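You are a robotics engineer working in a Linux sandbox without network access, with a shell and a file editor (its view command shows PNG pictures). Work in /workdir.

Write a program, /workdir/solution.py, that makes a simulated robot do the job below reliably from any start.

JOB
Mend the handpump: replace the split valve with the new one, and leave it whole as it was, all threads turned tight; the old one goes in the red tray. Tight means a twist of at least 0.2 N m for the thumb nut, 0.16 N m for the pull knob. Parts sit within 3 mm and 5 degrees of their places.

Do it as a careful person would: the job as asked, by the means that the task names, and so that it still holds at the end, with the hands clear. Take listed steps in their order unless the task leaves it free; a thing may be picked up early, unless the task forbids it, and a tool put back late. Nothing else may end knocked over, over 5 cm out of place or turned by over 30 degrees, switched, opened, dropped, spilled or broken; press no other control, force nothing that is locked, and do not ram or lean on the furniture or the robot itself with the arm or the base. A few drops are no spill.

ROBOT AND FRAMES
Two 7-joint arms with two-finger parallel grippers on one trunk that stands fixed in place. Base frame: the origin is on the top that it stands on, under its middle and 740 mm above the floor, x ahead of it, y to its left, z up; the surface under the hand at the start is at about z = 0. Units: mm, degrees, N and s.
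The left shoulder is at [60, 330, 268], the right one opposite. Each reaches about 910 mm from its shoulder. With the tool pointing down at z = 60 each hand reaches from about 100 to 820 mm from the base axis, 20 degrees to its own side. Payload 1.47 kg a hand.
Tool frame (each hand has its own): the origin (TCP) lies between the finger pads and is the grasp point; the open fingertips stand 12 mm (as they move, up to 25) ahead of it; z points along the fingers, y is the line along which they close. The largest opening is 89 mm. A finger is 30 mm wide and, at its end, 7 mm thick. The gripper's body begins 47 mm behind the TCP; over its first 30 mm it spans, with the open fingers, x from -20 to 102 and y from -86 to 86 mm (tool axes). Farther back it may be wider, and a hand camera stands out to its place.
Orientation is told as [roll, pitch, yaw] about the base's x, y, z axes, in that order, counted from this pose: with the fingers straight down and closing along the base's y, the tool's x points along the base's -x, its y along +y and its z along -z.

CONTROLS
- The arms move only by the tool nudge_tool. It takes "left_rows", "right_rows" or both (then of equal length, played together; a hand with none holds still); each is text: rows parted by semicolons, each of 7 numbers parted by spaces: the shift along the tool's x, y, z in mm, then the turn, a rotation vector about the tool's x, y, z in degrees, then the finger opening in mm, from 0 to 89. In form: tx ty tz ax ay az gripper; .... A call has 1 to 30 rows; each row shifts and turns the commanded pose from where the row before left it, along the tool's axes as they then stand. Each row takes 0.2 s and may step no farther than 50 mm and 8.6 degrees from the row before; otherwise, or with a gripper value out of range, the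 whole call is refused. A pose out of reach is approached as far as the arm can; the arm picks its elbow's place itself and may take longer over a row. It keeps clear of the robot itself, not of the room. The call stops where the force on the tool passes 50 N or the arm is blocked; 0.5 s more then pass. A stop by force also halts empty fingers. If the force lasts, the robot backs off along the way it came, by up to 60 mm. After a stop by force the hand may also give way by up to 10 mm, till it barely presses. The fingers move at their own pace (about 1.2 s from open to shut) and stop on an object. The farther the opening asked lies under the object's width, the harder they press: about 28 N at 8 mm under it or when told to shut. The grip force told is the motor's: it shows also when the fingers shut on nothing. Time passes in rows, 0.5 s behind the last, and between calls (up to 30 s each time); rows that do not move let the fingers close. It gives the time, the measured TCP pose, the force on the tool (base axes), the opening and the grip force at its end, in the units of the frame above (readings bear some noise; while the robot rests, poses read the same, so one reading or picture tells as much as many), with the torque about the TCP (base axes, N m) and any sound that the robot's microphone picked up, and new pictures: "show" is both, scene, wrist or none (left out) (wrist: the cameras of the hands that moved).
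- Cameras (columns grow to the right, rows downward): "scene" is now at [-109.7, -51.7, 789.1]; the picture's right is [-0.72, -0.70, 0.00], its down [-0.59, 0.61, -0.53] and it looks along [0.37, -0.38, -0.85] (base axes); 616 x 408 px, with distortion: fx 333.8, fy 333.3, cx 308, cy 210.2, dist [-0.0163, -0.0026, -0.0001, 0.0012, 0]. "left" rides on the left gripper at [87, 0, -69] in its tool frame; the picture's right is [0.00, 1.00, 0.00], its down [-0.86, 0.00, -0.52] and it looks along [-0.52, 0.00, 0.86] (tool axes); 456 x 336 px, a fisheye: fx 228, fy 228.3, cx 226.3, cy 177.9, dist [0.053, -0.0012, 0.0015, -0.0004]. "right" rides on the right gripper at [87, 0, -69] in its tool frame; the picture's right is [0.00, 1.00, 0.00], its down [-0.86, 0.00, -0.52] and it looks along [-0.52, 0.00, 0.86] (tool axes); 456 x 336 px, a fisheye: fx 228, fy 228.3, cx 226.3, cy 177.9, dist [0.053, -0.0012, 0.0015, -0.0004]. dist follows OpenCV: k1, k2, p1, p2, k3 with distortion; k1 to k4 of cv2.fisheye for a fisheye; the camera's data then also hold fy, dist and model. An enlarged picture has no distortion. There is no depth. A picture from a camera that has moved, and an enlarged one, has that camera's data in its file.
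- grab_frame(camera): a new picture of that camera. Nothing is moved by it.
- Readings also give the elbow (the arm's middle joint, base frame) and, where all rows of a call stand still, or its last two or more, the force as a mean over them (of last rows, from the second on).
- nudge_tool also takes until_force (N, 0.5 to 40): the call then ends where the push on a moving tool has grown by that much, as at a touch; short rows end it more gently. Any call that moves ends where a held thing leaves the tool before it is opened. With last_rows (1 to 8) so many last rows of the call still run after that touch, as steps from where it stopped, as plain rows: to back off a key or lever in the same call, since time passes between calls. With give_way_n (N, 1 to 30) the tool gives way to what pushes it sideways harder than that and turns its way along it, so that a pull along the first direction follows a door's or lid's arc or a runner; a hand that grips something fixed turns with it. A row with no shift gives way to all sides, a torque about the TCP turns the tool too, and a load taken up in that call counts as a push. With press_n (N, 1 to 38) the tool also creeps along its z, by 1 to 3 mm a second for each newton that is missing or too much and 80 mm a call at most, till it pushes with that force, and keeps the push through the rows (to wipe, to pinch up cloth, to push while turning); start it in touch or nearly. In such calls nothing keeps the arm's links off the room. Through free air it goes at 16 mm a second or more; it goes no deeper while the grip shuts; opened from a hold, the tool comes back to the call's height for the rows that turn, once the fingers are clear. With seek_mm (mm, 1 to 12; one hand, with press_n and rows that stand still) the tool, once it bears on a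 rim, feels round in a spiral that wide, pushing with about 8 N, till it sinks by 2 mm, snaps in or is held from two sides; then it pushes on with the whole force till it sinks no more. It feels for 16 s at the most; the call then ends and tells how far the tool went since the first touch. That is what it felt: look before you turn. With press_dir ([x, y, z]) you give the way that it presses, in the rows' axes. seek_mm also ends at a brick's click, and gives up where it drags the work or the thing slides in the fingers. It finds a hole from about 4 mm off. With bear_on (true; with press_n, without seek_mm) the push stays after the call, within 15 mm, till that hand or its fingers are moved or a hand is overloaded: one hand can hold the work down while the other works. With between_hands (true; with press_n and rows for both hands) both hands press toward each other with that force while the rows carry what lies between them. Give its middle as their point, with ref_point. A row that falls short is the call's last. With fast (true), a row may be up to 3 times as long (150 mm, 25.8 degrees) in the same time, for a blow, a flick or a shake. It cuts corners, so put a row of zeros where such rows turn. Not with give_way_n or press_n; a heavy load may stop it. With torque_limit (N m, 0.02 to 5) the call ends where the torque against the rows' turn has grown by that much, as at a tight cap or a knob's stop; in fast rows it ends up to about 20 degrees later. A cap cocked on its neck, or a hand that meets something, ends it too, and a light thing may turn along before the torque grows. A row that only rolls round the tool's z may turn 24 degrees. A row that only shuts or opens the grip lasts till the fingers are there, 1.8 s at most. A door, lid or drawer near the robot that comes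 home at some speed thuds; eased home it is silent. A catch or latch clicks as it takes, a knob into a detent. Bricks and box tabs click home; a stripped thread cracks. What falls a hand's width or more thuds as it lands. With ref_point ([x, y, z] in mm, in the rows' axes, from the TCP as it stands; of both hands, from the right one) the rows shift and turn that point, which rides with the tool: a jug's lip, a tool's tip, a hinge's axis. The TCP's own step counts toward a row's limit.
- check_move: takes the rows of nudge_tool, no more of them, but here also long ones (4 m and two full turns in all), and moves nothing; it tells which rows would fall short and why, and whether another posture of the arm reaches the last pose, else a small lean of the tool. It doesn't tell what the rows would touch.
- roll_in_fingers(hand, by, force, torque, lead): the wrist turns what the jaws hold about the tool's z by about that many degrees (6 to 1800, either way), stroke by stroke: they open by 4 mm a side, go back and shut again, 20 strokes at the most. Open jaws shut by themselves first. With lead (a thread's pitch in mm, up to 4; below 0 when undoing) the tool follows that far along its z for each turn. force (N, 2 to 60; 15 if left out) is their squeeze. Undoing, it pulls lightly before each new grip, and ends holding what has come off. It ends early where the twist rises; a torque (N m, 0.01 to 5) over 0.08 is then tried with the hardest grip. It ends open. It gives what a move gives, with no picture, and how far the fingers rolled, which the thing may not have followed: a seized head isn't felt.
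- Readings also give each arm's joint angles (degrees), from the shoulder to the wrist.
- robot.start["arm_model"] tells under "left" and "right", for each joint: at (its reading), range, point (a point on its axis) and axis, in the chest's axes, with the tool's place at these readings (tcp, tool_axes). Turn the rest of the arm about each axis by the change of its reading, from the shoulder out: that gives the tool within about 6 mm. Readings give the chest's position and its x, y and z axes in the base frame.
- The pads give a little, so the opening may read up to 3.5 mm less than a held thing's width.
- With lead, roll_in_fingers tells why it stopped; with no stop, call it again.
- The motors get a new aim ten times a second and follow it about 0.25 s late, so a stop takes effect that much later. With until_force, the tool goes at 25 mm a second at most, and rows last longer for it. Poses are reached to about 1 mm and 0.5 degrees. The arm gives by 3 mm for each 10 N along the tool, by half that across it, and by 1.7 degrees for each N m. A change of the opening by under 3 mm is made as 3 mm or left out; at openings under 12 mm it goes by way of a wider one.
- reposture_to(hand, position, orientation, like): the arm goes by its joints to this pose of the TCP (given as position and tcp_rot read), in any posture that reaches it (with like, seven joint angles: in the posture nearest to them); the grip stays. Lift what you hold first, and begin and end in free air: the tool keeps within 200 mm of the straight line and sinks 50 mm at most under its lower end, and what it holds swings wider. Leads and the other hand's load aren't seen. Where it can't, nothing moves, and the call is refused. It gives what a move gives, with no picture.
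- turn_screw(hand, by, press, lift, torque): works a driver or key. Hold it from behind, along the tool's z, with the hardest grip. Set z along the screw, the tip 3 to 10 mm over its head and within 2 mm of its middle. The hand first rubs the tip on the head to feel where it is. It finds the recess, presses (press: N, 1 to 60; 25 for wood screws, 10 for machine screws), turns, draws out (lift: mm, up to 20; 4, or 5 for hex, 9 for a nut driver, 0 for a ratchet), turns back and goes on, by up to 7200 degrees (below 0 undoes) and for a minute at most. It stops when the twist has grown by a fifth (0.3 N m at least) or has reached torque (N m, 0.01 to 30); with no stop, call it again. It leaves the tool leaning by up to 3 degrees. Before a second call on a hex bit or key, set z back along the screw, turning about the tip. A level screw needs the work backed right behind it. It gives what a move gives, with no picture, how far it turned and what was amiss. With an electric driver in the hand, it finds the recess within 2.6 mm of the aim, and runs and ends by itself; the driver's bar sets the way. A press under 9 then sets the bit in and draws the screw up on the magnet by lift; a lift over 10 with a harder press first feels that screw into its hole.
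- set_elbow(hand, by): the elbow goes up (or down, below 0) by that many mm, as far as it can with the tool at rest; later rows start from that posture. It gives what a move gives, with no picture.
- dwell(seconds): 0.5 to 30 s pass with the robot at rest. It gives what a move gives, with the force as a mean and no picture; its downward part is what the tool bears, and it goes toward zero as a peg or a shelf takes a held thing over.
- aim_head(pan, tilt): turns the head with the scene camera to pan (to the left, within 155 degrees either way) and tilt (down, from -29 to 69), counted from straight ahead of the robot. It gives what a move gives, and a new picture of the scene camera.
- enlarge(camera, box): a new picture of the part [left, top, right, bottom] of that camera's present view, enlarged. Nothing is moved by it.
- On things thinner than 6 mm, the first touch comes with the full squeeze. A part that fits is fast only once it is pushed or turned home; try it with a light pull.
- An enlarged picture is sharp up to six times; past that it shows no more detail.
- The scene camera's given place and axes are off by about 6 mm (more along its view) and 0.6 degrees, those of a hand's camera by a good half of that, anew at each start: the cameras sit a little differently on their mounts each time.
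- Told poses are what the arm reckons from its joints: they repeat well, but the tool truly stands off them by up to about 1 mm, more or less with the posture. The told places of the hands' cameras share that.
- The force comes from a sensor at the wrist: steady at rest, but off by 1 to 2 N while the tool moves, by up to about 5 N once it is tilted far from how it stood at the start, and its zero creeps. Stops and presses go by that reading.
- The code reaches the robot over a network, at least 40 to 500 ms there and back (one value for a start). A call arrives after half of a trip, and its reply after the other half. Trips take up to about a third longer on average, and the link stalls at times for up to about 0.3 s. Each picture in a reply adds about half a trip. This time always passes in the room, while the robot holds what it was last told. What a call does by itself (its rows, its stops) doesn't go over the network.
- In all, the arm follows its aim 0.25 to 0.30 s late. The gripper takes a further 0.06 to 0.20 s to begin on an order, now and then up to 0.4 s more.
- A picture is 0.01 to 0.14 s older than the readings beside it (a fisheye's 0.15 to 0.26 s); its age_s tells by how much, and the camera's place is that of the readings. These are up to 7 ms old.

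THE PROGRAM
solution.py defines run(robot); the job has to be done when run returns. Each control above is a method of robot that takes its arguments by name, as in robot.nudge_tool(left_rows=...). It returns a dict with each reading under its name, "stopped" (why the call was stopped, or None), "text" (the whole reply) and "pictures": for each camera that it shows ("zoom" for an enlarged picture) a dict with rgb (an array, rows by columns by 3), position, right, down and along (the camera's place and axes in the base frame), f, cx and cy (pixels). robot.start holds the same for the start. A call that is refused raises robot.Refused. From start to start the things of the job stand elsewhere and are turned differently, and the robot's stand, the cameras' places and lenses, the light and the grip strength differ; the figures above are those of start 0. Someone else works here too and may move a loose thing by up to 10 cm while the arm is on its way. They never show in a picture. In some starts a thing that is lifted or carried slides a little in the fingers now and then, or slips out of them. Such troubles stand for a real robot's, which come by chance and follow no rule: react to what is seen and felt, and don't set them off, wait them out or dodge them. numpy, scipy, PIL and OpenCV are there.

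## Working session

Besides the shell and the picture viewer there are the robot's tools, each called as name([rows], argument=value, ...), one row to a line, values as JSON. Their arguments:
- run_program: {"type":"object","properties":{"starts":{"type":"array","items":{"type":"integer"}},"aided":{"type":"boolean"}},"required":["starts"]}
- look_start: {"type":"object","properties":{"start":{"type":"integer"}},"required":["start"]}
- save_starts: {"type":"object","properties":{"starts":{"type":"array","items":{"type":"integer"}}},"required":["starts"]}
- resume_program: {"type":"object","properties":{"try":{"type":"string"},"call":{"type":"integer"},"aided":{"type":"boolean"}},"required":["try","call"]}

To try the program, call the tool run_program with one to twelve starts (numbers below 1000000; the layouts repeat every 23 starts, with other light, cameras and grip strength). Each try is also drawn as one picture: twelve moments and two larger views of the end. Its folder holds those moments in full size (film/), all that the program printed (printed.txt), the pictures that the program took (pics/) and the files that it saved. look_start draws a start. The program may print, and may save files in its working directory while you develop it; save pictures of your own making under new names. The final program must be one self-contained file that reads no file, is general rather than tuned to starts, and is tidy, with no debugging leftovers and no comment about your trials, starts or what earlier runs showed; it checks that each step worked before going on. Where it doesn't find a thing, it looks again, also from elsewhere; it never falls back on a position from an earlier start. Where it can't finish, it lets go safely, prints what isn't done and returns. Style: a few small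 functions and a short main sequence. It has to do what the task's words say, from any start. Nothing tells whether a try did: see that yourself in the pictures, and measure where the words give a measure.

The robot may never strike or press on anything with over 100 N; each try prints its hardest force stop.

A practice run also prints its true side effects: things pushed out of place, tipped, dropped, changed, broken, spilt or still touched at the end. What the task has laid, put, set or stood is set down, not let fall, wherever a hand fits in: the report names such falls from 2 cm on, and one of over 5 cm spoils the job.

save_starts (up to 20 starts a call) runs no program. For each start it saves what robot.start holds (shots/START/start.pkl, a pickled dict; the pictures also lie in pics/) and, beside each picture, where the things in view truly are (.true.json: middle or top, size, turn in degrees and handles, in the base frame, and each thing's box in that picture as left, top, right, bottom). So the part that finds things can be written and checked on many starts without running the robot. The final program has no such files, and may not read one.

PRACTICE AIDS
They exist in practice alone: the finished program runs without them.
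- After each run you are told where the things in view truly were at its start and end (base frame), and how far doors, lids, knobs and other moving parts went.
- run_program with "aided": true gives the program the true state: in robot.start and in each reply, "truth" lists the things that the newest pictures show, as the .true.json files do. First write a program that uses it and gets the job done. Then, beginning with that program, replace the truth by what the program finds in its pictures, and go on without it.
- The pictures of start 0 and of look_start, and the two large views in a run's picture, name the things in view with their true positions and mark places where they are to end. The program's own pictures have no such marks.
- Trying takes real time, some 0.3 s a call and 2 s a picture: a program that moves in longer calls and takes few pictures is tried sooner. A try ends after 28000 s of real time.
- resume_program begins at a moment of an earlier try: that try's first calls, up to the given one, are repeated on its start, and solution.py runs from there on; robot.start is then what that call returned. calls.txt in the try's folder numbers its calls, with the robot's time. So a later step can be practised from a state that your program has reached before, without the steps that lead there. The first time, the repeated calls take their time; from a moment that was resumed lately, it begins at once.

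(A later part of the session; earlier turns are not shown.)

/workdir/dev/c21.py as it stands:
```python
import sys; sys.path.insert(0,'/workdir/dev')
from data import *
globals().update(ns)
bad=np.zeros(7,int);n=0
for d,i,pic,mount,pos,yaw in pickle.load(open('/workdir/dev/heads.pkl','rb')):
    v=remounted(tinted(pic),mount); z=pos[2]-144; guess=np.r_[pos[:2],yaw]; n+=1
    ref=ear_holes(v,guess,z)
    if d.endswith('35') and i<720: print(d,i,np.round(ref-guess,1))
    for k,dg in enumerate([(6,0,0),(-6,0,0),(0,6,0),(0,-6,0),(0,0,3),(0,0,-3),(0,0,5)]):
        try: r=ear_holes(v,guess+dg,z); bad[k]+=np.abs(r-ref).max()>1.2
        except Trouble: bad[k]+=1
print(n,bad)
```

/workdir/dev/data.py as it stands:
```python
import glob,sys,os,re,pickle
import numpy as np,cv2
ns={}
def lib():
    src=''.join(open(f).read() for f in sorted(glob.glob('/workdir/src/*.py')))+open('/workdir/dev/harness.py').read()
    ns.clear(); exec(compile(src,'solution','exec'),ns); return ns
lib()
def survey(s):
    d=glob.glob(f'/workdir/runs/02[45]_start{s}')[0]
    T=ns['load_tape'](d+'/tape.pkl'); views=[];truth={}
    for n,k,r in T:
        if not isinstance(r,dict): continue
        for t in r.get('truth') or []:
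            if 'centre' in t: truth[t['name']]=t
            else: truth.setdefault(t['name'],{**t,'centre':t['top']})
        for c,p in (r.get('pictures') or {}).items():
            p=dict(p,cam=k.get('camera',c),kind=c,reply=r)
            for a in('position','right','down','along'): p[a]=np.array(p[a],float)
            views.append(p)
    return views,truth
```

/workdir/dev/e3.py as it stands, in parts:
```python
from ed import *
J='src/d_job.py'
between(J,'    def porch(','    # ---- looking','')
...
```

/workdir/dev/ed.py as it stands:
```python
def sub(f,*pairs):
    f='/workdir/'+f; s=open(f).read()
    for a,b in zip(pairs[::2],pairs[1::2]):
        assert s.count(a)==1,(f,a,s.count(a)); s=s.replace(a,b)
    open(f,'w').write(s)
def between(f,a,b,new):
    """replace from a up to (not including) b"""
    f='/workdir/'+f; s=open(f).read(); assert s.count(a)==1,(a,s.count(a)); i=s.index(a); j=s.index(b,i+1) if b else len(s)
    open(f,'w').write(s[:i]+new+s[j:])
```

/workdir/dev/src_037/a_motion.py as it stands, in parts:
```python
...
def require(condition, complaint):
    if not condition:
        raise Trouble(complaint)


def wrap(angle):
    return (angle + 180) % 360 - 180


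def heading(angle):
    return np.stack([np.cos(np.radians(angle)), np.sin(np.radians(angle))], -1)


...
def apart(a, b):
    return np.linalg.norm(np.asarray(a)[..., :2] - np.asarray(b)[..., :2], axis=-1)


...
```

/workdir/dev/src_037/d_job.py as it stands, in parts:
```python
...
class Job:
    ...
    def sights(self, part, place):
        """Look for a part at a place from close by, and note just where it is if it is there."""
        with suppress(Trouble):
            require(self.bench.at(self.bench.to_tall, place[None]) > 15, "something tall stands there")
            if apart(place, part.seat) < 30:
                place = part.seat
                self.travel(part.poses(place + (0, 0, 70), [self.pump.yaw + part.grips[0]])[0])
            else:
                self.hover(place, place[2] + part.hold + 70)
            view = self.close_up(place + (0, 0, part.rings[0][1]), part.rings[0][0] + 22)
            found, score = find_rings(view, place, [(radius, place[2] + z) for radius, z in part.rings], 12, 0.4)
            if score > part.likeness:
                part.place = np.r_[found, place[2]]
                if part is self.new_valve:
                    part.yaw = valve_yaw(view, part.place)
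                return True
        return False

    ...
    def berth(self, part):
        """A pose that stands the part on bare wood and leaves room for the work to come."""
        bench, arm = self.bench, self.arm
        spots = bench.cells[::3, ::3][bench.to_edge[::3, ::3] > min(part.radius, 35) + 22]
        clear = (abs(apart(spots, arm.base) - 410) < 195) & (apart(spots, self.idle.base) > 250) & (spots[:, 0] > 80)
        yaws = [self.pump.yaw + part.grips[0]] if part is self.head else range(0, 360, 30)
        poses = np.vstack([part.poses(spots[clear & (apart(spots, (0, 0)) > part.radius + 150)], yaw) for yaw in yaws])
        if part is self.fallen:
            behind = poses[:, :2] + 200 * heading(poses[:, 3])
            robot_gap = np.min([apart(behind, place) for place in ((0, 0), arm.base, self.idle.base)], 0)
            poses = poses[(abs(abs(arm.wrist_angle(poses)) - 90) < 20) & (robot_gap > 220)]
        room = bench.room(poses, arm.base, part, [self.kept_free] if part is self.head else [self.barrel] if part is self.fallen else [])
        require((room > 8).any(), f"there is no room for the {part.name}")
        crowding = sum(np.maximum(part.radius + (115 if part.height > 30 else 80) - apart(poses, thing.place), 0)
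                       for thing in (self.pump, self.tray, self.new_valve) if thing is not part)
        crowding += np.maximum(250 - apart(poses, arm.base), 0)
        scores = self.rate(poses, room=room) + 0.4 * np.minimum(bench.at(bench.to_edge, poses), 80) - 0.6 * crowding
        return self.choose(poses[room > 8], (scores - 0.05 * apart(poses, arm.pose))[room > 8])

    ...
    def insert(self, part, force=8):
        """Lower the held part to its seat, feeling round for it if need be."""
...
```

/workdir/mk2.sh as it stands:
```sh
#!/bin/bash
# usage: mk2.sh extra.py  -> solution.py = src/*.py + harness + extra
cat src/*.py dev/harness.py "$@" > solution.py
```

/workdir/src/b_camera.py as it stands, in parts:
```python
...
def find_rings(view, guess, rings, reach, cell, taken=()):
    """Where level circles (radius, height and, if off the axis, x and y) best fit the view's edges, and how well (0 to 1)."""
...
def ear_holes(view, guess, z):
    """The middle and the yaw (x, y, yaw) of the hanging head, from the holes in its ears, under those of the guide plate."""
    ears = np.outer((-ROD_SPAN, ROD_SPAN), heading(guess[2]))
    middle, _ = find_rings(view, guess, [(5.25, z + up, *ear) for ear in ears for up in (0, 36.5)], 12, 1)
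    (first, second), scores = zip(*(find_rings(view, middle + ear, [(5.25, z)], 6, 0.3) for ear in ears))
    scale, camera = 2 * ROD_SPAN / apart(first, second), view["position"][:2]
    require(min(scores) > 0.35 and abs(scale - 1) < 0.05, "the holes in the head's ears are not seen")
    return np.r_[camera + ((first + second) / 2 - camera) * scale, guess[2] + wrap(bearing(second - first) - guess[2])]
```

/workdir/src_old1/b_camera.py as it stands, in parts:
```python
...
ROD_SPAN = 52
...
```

```bash
cd /workdir; python - <<'E'
import sys; sys.path.insert(0,'/workdir/dev')
from ed import *
between('src/b_camera.py','    ears = np.outer((-ROD_SPAN, ROD_SPAN), heading(guess[2]))','    scale, camera =','''    pairs = [np.outer((-ROD_SPAN, ROD_SPAN), heading(guess[2] + turn)) for turn in range(-24, 25, 2)]
    fits = [find_rings(view, guess, [(5.25, z + up, *ear) for ear in ears for up in (0, 36.5)], 12, 1) for ears in pairs]
    best = np.argmax([score for _, score in fits])
    (first, second), scores = zip(*(find_rings(view, fits[best][0] + ear, [(5.25, z)], 3.5, 0.3) for ear in pairs[best]))
''')
sub('src/d_job.py','''        crowding += np.maximum(250 - apart(poses, arm.base), 0)
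''','''        crowding += np.maximum(250 - apart(poses, arm.base), 0) + 0.5 * np.maximum(350 - apart(poses, self.idle.base), 0)
''','''        if part is self.new_valve:
            require(abs(wrap(grip - self.held_turn)) < 5, "the valve is held the wrong way round")
            grip = self.held_turn
''','''        if abs(wrap(grip - self.held_turn)) < 5:
            grip = self.held_turn
        require(grip == self.held_turn or part is not self.new_valve, "the valve is held the wrong way round")
''')
E
sed -i 's/(0,0,3),(0,0,-3),(0,0,5)/(0,0,3),(0,0,-11),(0,0,19)/' dev/c21.py; time python dev/c21.py | tail -1; cat dev/c15.py
```

```text
78 [0 0 0 0 1 1 1]
from data import *
globals().update(ns)
import pickle,types
B=pickle.load(open('/workdir/dev/benches.pkl','rb'))
start=load_tape('/workdir/runs/027_start6/tape.pkl')[0][2]
ims=[]
for s in range(23):
    job=Job(types.SimpleNamespace(start=start)); b=job.bench=Bench.__new__(Bench); b.__dict__.update(B[s]); b.cells=plane(XS,YS,0); T=b.T
    for th,n in ((job.pump,'pull knob'),(job.tray,'red tray'),(job.new_valve,'new valve')): th.place=np.r_[T[n]['centre'][:2],0]; th.yaw=T[n]['yaw']
    job.pump.yaw=T['guide plate']['yaw']
    b.things=[job.pump,job.tray,job.new_valve]
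    job.idle=max(job.arms,key=lambda arm:min(apart(t.place,arm.base) for t in b.things)); job.arm,=(a for a in job.arms if a is not job.idle)
    job.set_seats(np.r_[job.pump.place[:2],job.pump.yaw]); job.route=lambda *a:1
    for p in (*job.nuts,job.head,job.barrel,job.old_valve,job.new_valve): job.check_grips(p)
    for p in (*job.nuts,job.head,job.barrel,job.old_valve): p.place=p.seat.copy(); b.things.append(p)
    C=b.colours; im=np.clip(np.exp(np.dstack([C[...,1]-.4,0*C[...,0],C[...,0]+.35])+C[...,2:])*90,0,255); im[~b.top]*=.3; im[b.to_tall==0]=(0,155,0); im=np.ascontiguousarray(im.astype(np.uint8))
    out=[]; job.kept_free.place=np.r_[job.berth(job.head)[:2],0]; b.things.append(job.kept_free)
    for p in (*job.nuts,job.head,job.barrel):
        job.held=p; job.arm.pose=p.poses(p.seat,[job.pump.yaw+p.grips[0]])[0]
        q=job.berth(p)
        out.append((round(float(b.room(q[None],job.arm.base,p,[job.kept_free])[0])),round(float(b.at(b.to_edge,q[None])[0])),round(float(job.arm.wrist_angle(q)))))
        p.place=np.r_[q[:2],0]; cv2.circle(im,(int((q[1]-YS[0])/4),int((q[0]-XS[0])/4)),int(p.radius/4),(255,255,255),1)
    job.held=None
    later=[]
    for p,pl,yaws in ((job.old_valve,job.old_valve.seat,job.pump.yaw+np.array(job.old_valve.grips[:1])),(job.old_valve,job.tray.place+(0,0,4),np.arange(0,360,20)),(job.new_valve,job.new_valve.place,job.new_valve.yaw+np.array(job.new_valve.grips)),(job.new_valve,job.new_valve.seat,job.pump.yaw+np.array(job.new_valve.grips))):
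        ps=p.poses(pl,yaws); skip=[t for t in b.things if apart(t.place,pl)<t.radius]
        r=b.room(ps,job.arm.base,None,skip); later.append(round(float(r[np.argmax(job.rate(ps))])) if len(later)<3 else round(float(r.min())))
    print(s,job.arm.side,out,later)
    ims.append(cv2.putText(np.ascontiguousarray(im[::-1,::-1]),str(s),(3,24),0,.9,(255,255,255),2))
ims.append(ims[0]*0)
cv2.imwrite('../view/a.png',np.vstack([np.hstack(ims[i:i+4]) for i in range(0,24,4)]))
real	0m33.971s
user	0m33.804s
sys	0m0.110s
```

```bash
cd /workdir/dev; sed -i 's/round(float(job.arm.wrist_angle(q)))))/round(float(apart(q,job.idle.base))),round(float(apart(q,job.arm.base)))))/' c15.py; python c15.py | head -24
```

```text
0 right [(41, 79, 925, 341), (24, 74, 668, 268), (39, 107, 712, 442), (36, 110, 758, 585)] [56, 42, 31, 56]
1 right [(38, 80, 840, 415), (37, 122, 884, 498), (39, 122, 785, 507), (44, 88, 937, 483)] [30, 48, 27, 17]
2 right [(37, 89, 484, 381), (38, 120, 528, 452), (52, 174, 621, 349), (38, 119, 581, 528)] [60, 42, -7, 60]
3 right [(32, 79, 494, 449), (22, 68, 387, 601), (46, 79, 517, 314), (33, 61, 275, 605)] [38, 50, 38, 38]
4 right [(35, 75, 875, 273), (36, 76, 867, 484), (36, 119, 768, 497), (48, 77, 962, 468)] [34, 49, 30, 34]
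5 right [(38, 89, 705, 326), (36, 116, 691, 407), (36, 79, 672, 516), (38, 150, 767, 408)] [69, 72, 37, 69]
6 right [(41, 71, 354, 538), (32, 76, 491, 389), (46, 76, 530, 254), (33, 75, 277, 551)] [41, 39, 40, 31]
7 right [(41, 105, 691, 367), (40, 167, 719, 454), (39, 119, 664, 537), (53, 71, 859, 248)] [42, 57, 39, 42]
8 right [(36, 79, 968, 463), (40, 88, 981, 400), (42, 124, 774, 457), (37, 81, 850, 603)] [33, 51, 35, 31]
9 right [(38, 82, 701, 365), (39, 151, 703, 445), (36, 120, 664, 537), (38, 130, 777, 445)] [38, 46, 47, 33]
10 right [(35, 80, 848, 302), (38, 82, 937, 349), (39, 116, 731, 399), (39, 144, 845, 540)] [31, 42, 55, 31]
11 right [(39, 85, 371, 604), (35, 51, 528, 603), (46, 76, 502, 338), (15, 96, 515, 220)] [36, 50, 36, 31]
12 right [(36, 107, 512, 305), (40, 113, 472, 406), (45, 136, 637, 250), (39, 184, 561, 382)] [91, 38, 24, 89]
13 left [(32, 82, 595, 253), (30, 64, 448, 384), (45, 76, 338, 485), (14, 60, 649, 260)] [36, 33, 38, 36]
14 right [(54, 84, 932, 420), (34, 88, 981, 419), (36, 105, 829, 413), (35, 86, 909, 555)] [31, 25, 42, 23]
15 right [(38, 80, 503, 262), (21, 79, 378, 342), (70, 62, 498, 534), (25, 52, 568, 242)] [83, 59, 27, 75]
16 right [(45, 124, 824, 457), (37, 100, 873, 541), (41, 108, 807, 344), (39, 80, 962, 468)] [31, 59, 31, 31]
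17 right [(34, 85, 572, 252), (42, 90, 360, 445), (48, 85, 535, 385), (33, 67, 417, 476)] [56, 41, -7, 55]
18 left [(32, 81, 487, 324), (40, 60, 302, 555), (44, 60, 390, 441), (31, 95, 253, 515)] [38, 33, 31, 38]
19 right [(35, 79, 352, 439), (34, 82, 352, 521), (46, 76, 530, 254), (33, 116, 282, 509)] [41, 52, 41, 31]
20 left [(37, 92, 466, 341), (38, 80, 330, 496), (47, 80, 600, 264), (37, 80, 279, 571)] [47, 43, -25, 47]
21 right [(37, 88, 498, 355), (44, 105, 520, 443), (36, 118, 621, 349), (33, 91, 444, 432)] [69, 41, 40, 69]
22 left [(34, 87, 551, 277), (38, 64, 418, 412), (45, 76, 314, 517), (29, 82, 618, 244)] [37, 45, -11, 37]
```

View /workdir/view/a.png

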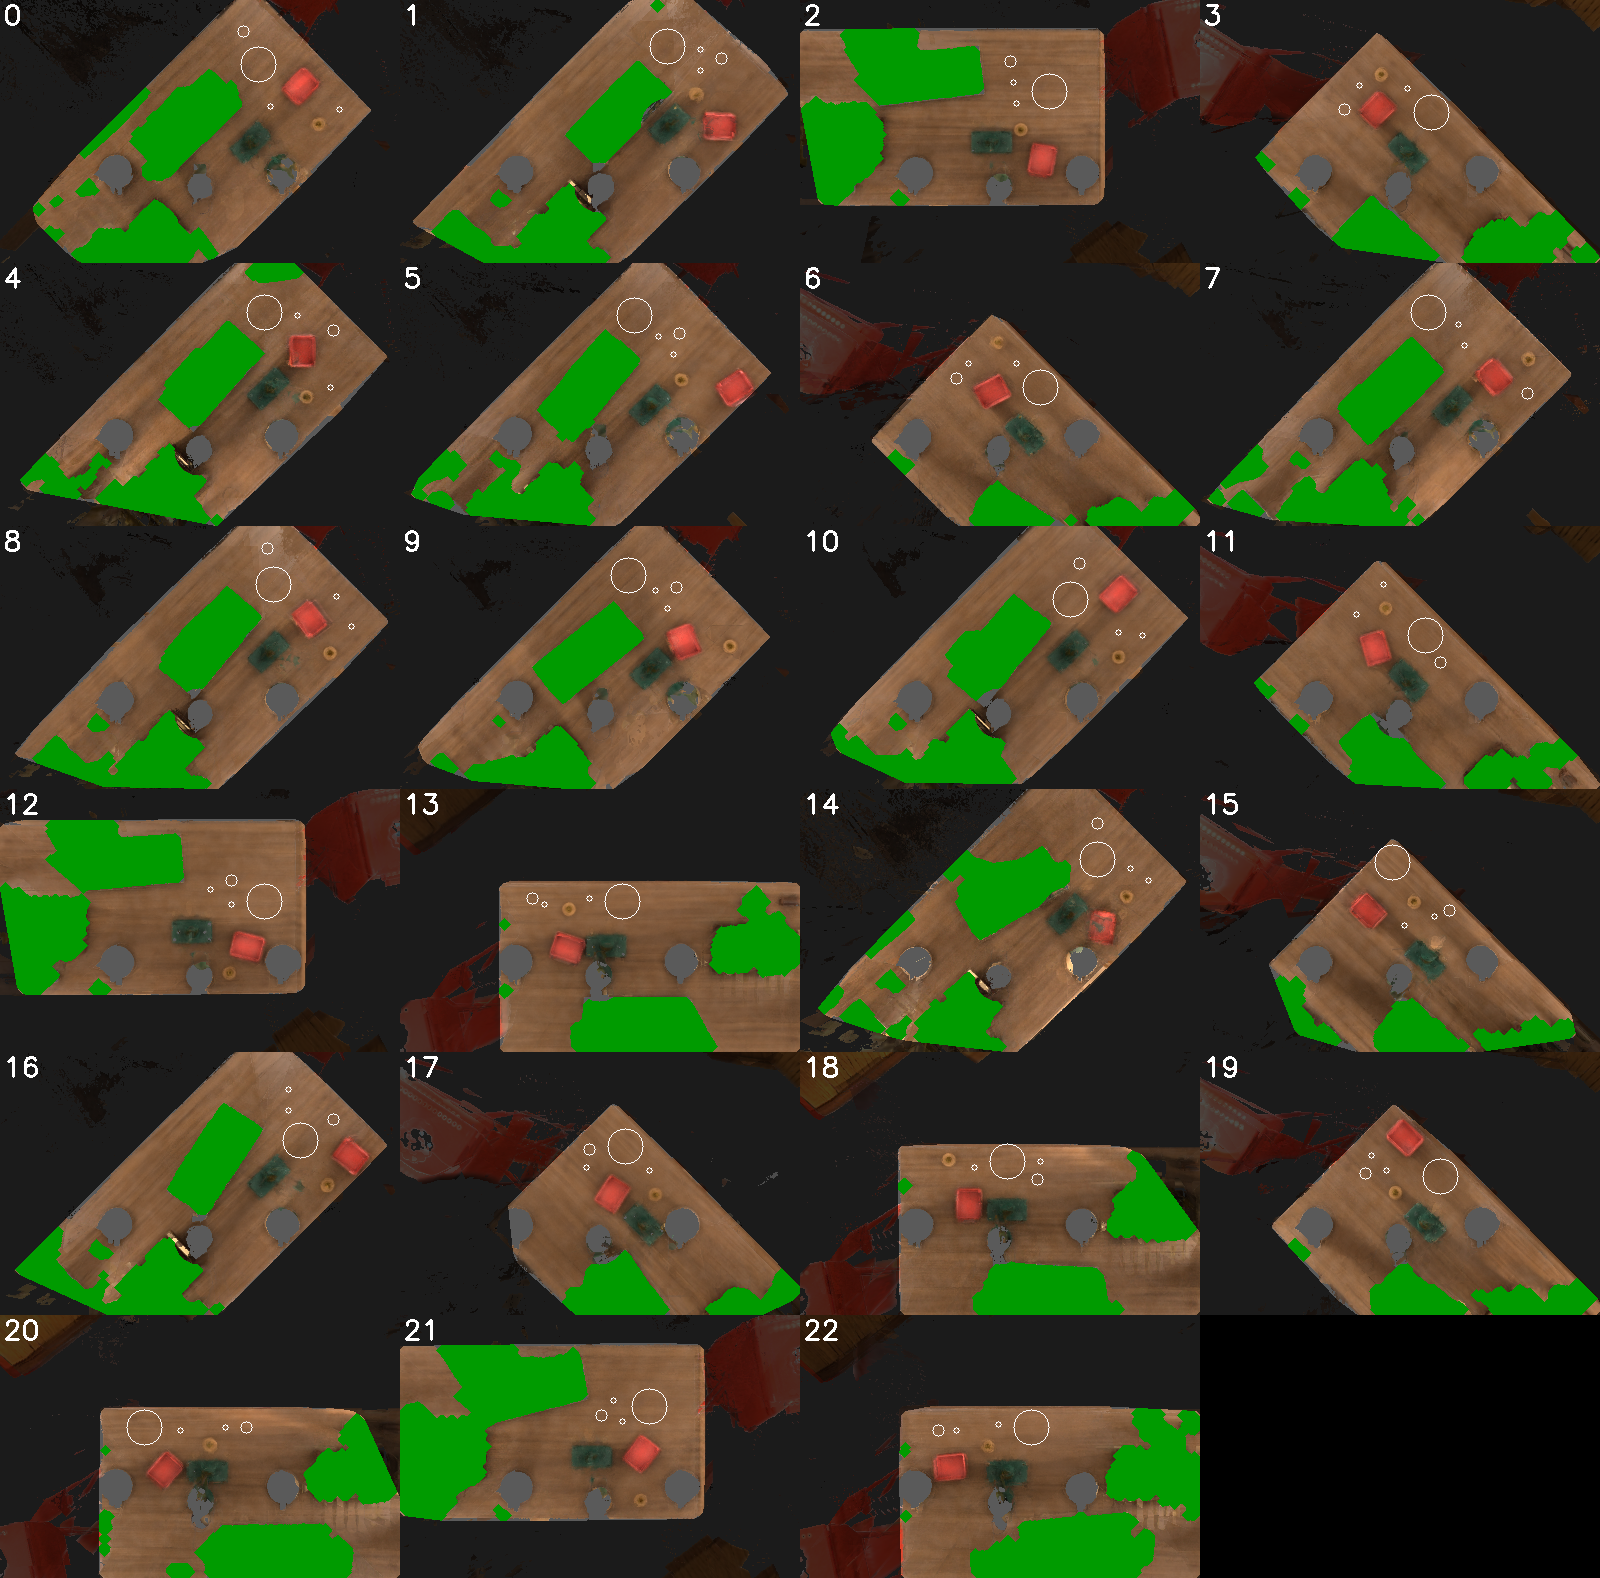

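```bash
cd /workdir; ./mk2.sh dev/log.py; cd dev; python mock.py 2>&1 | tail -3
```

```text
The pump is mended.
465 {'first thumb nut': 147.0, 'second thumb nut': 147.0}
```

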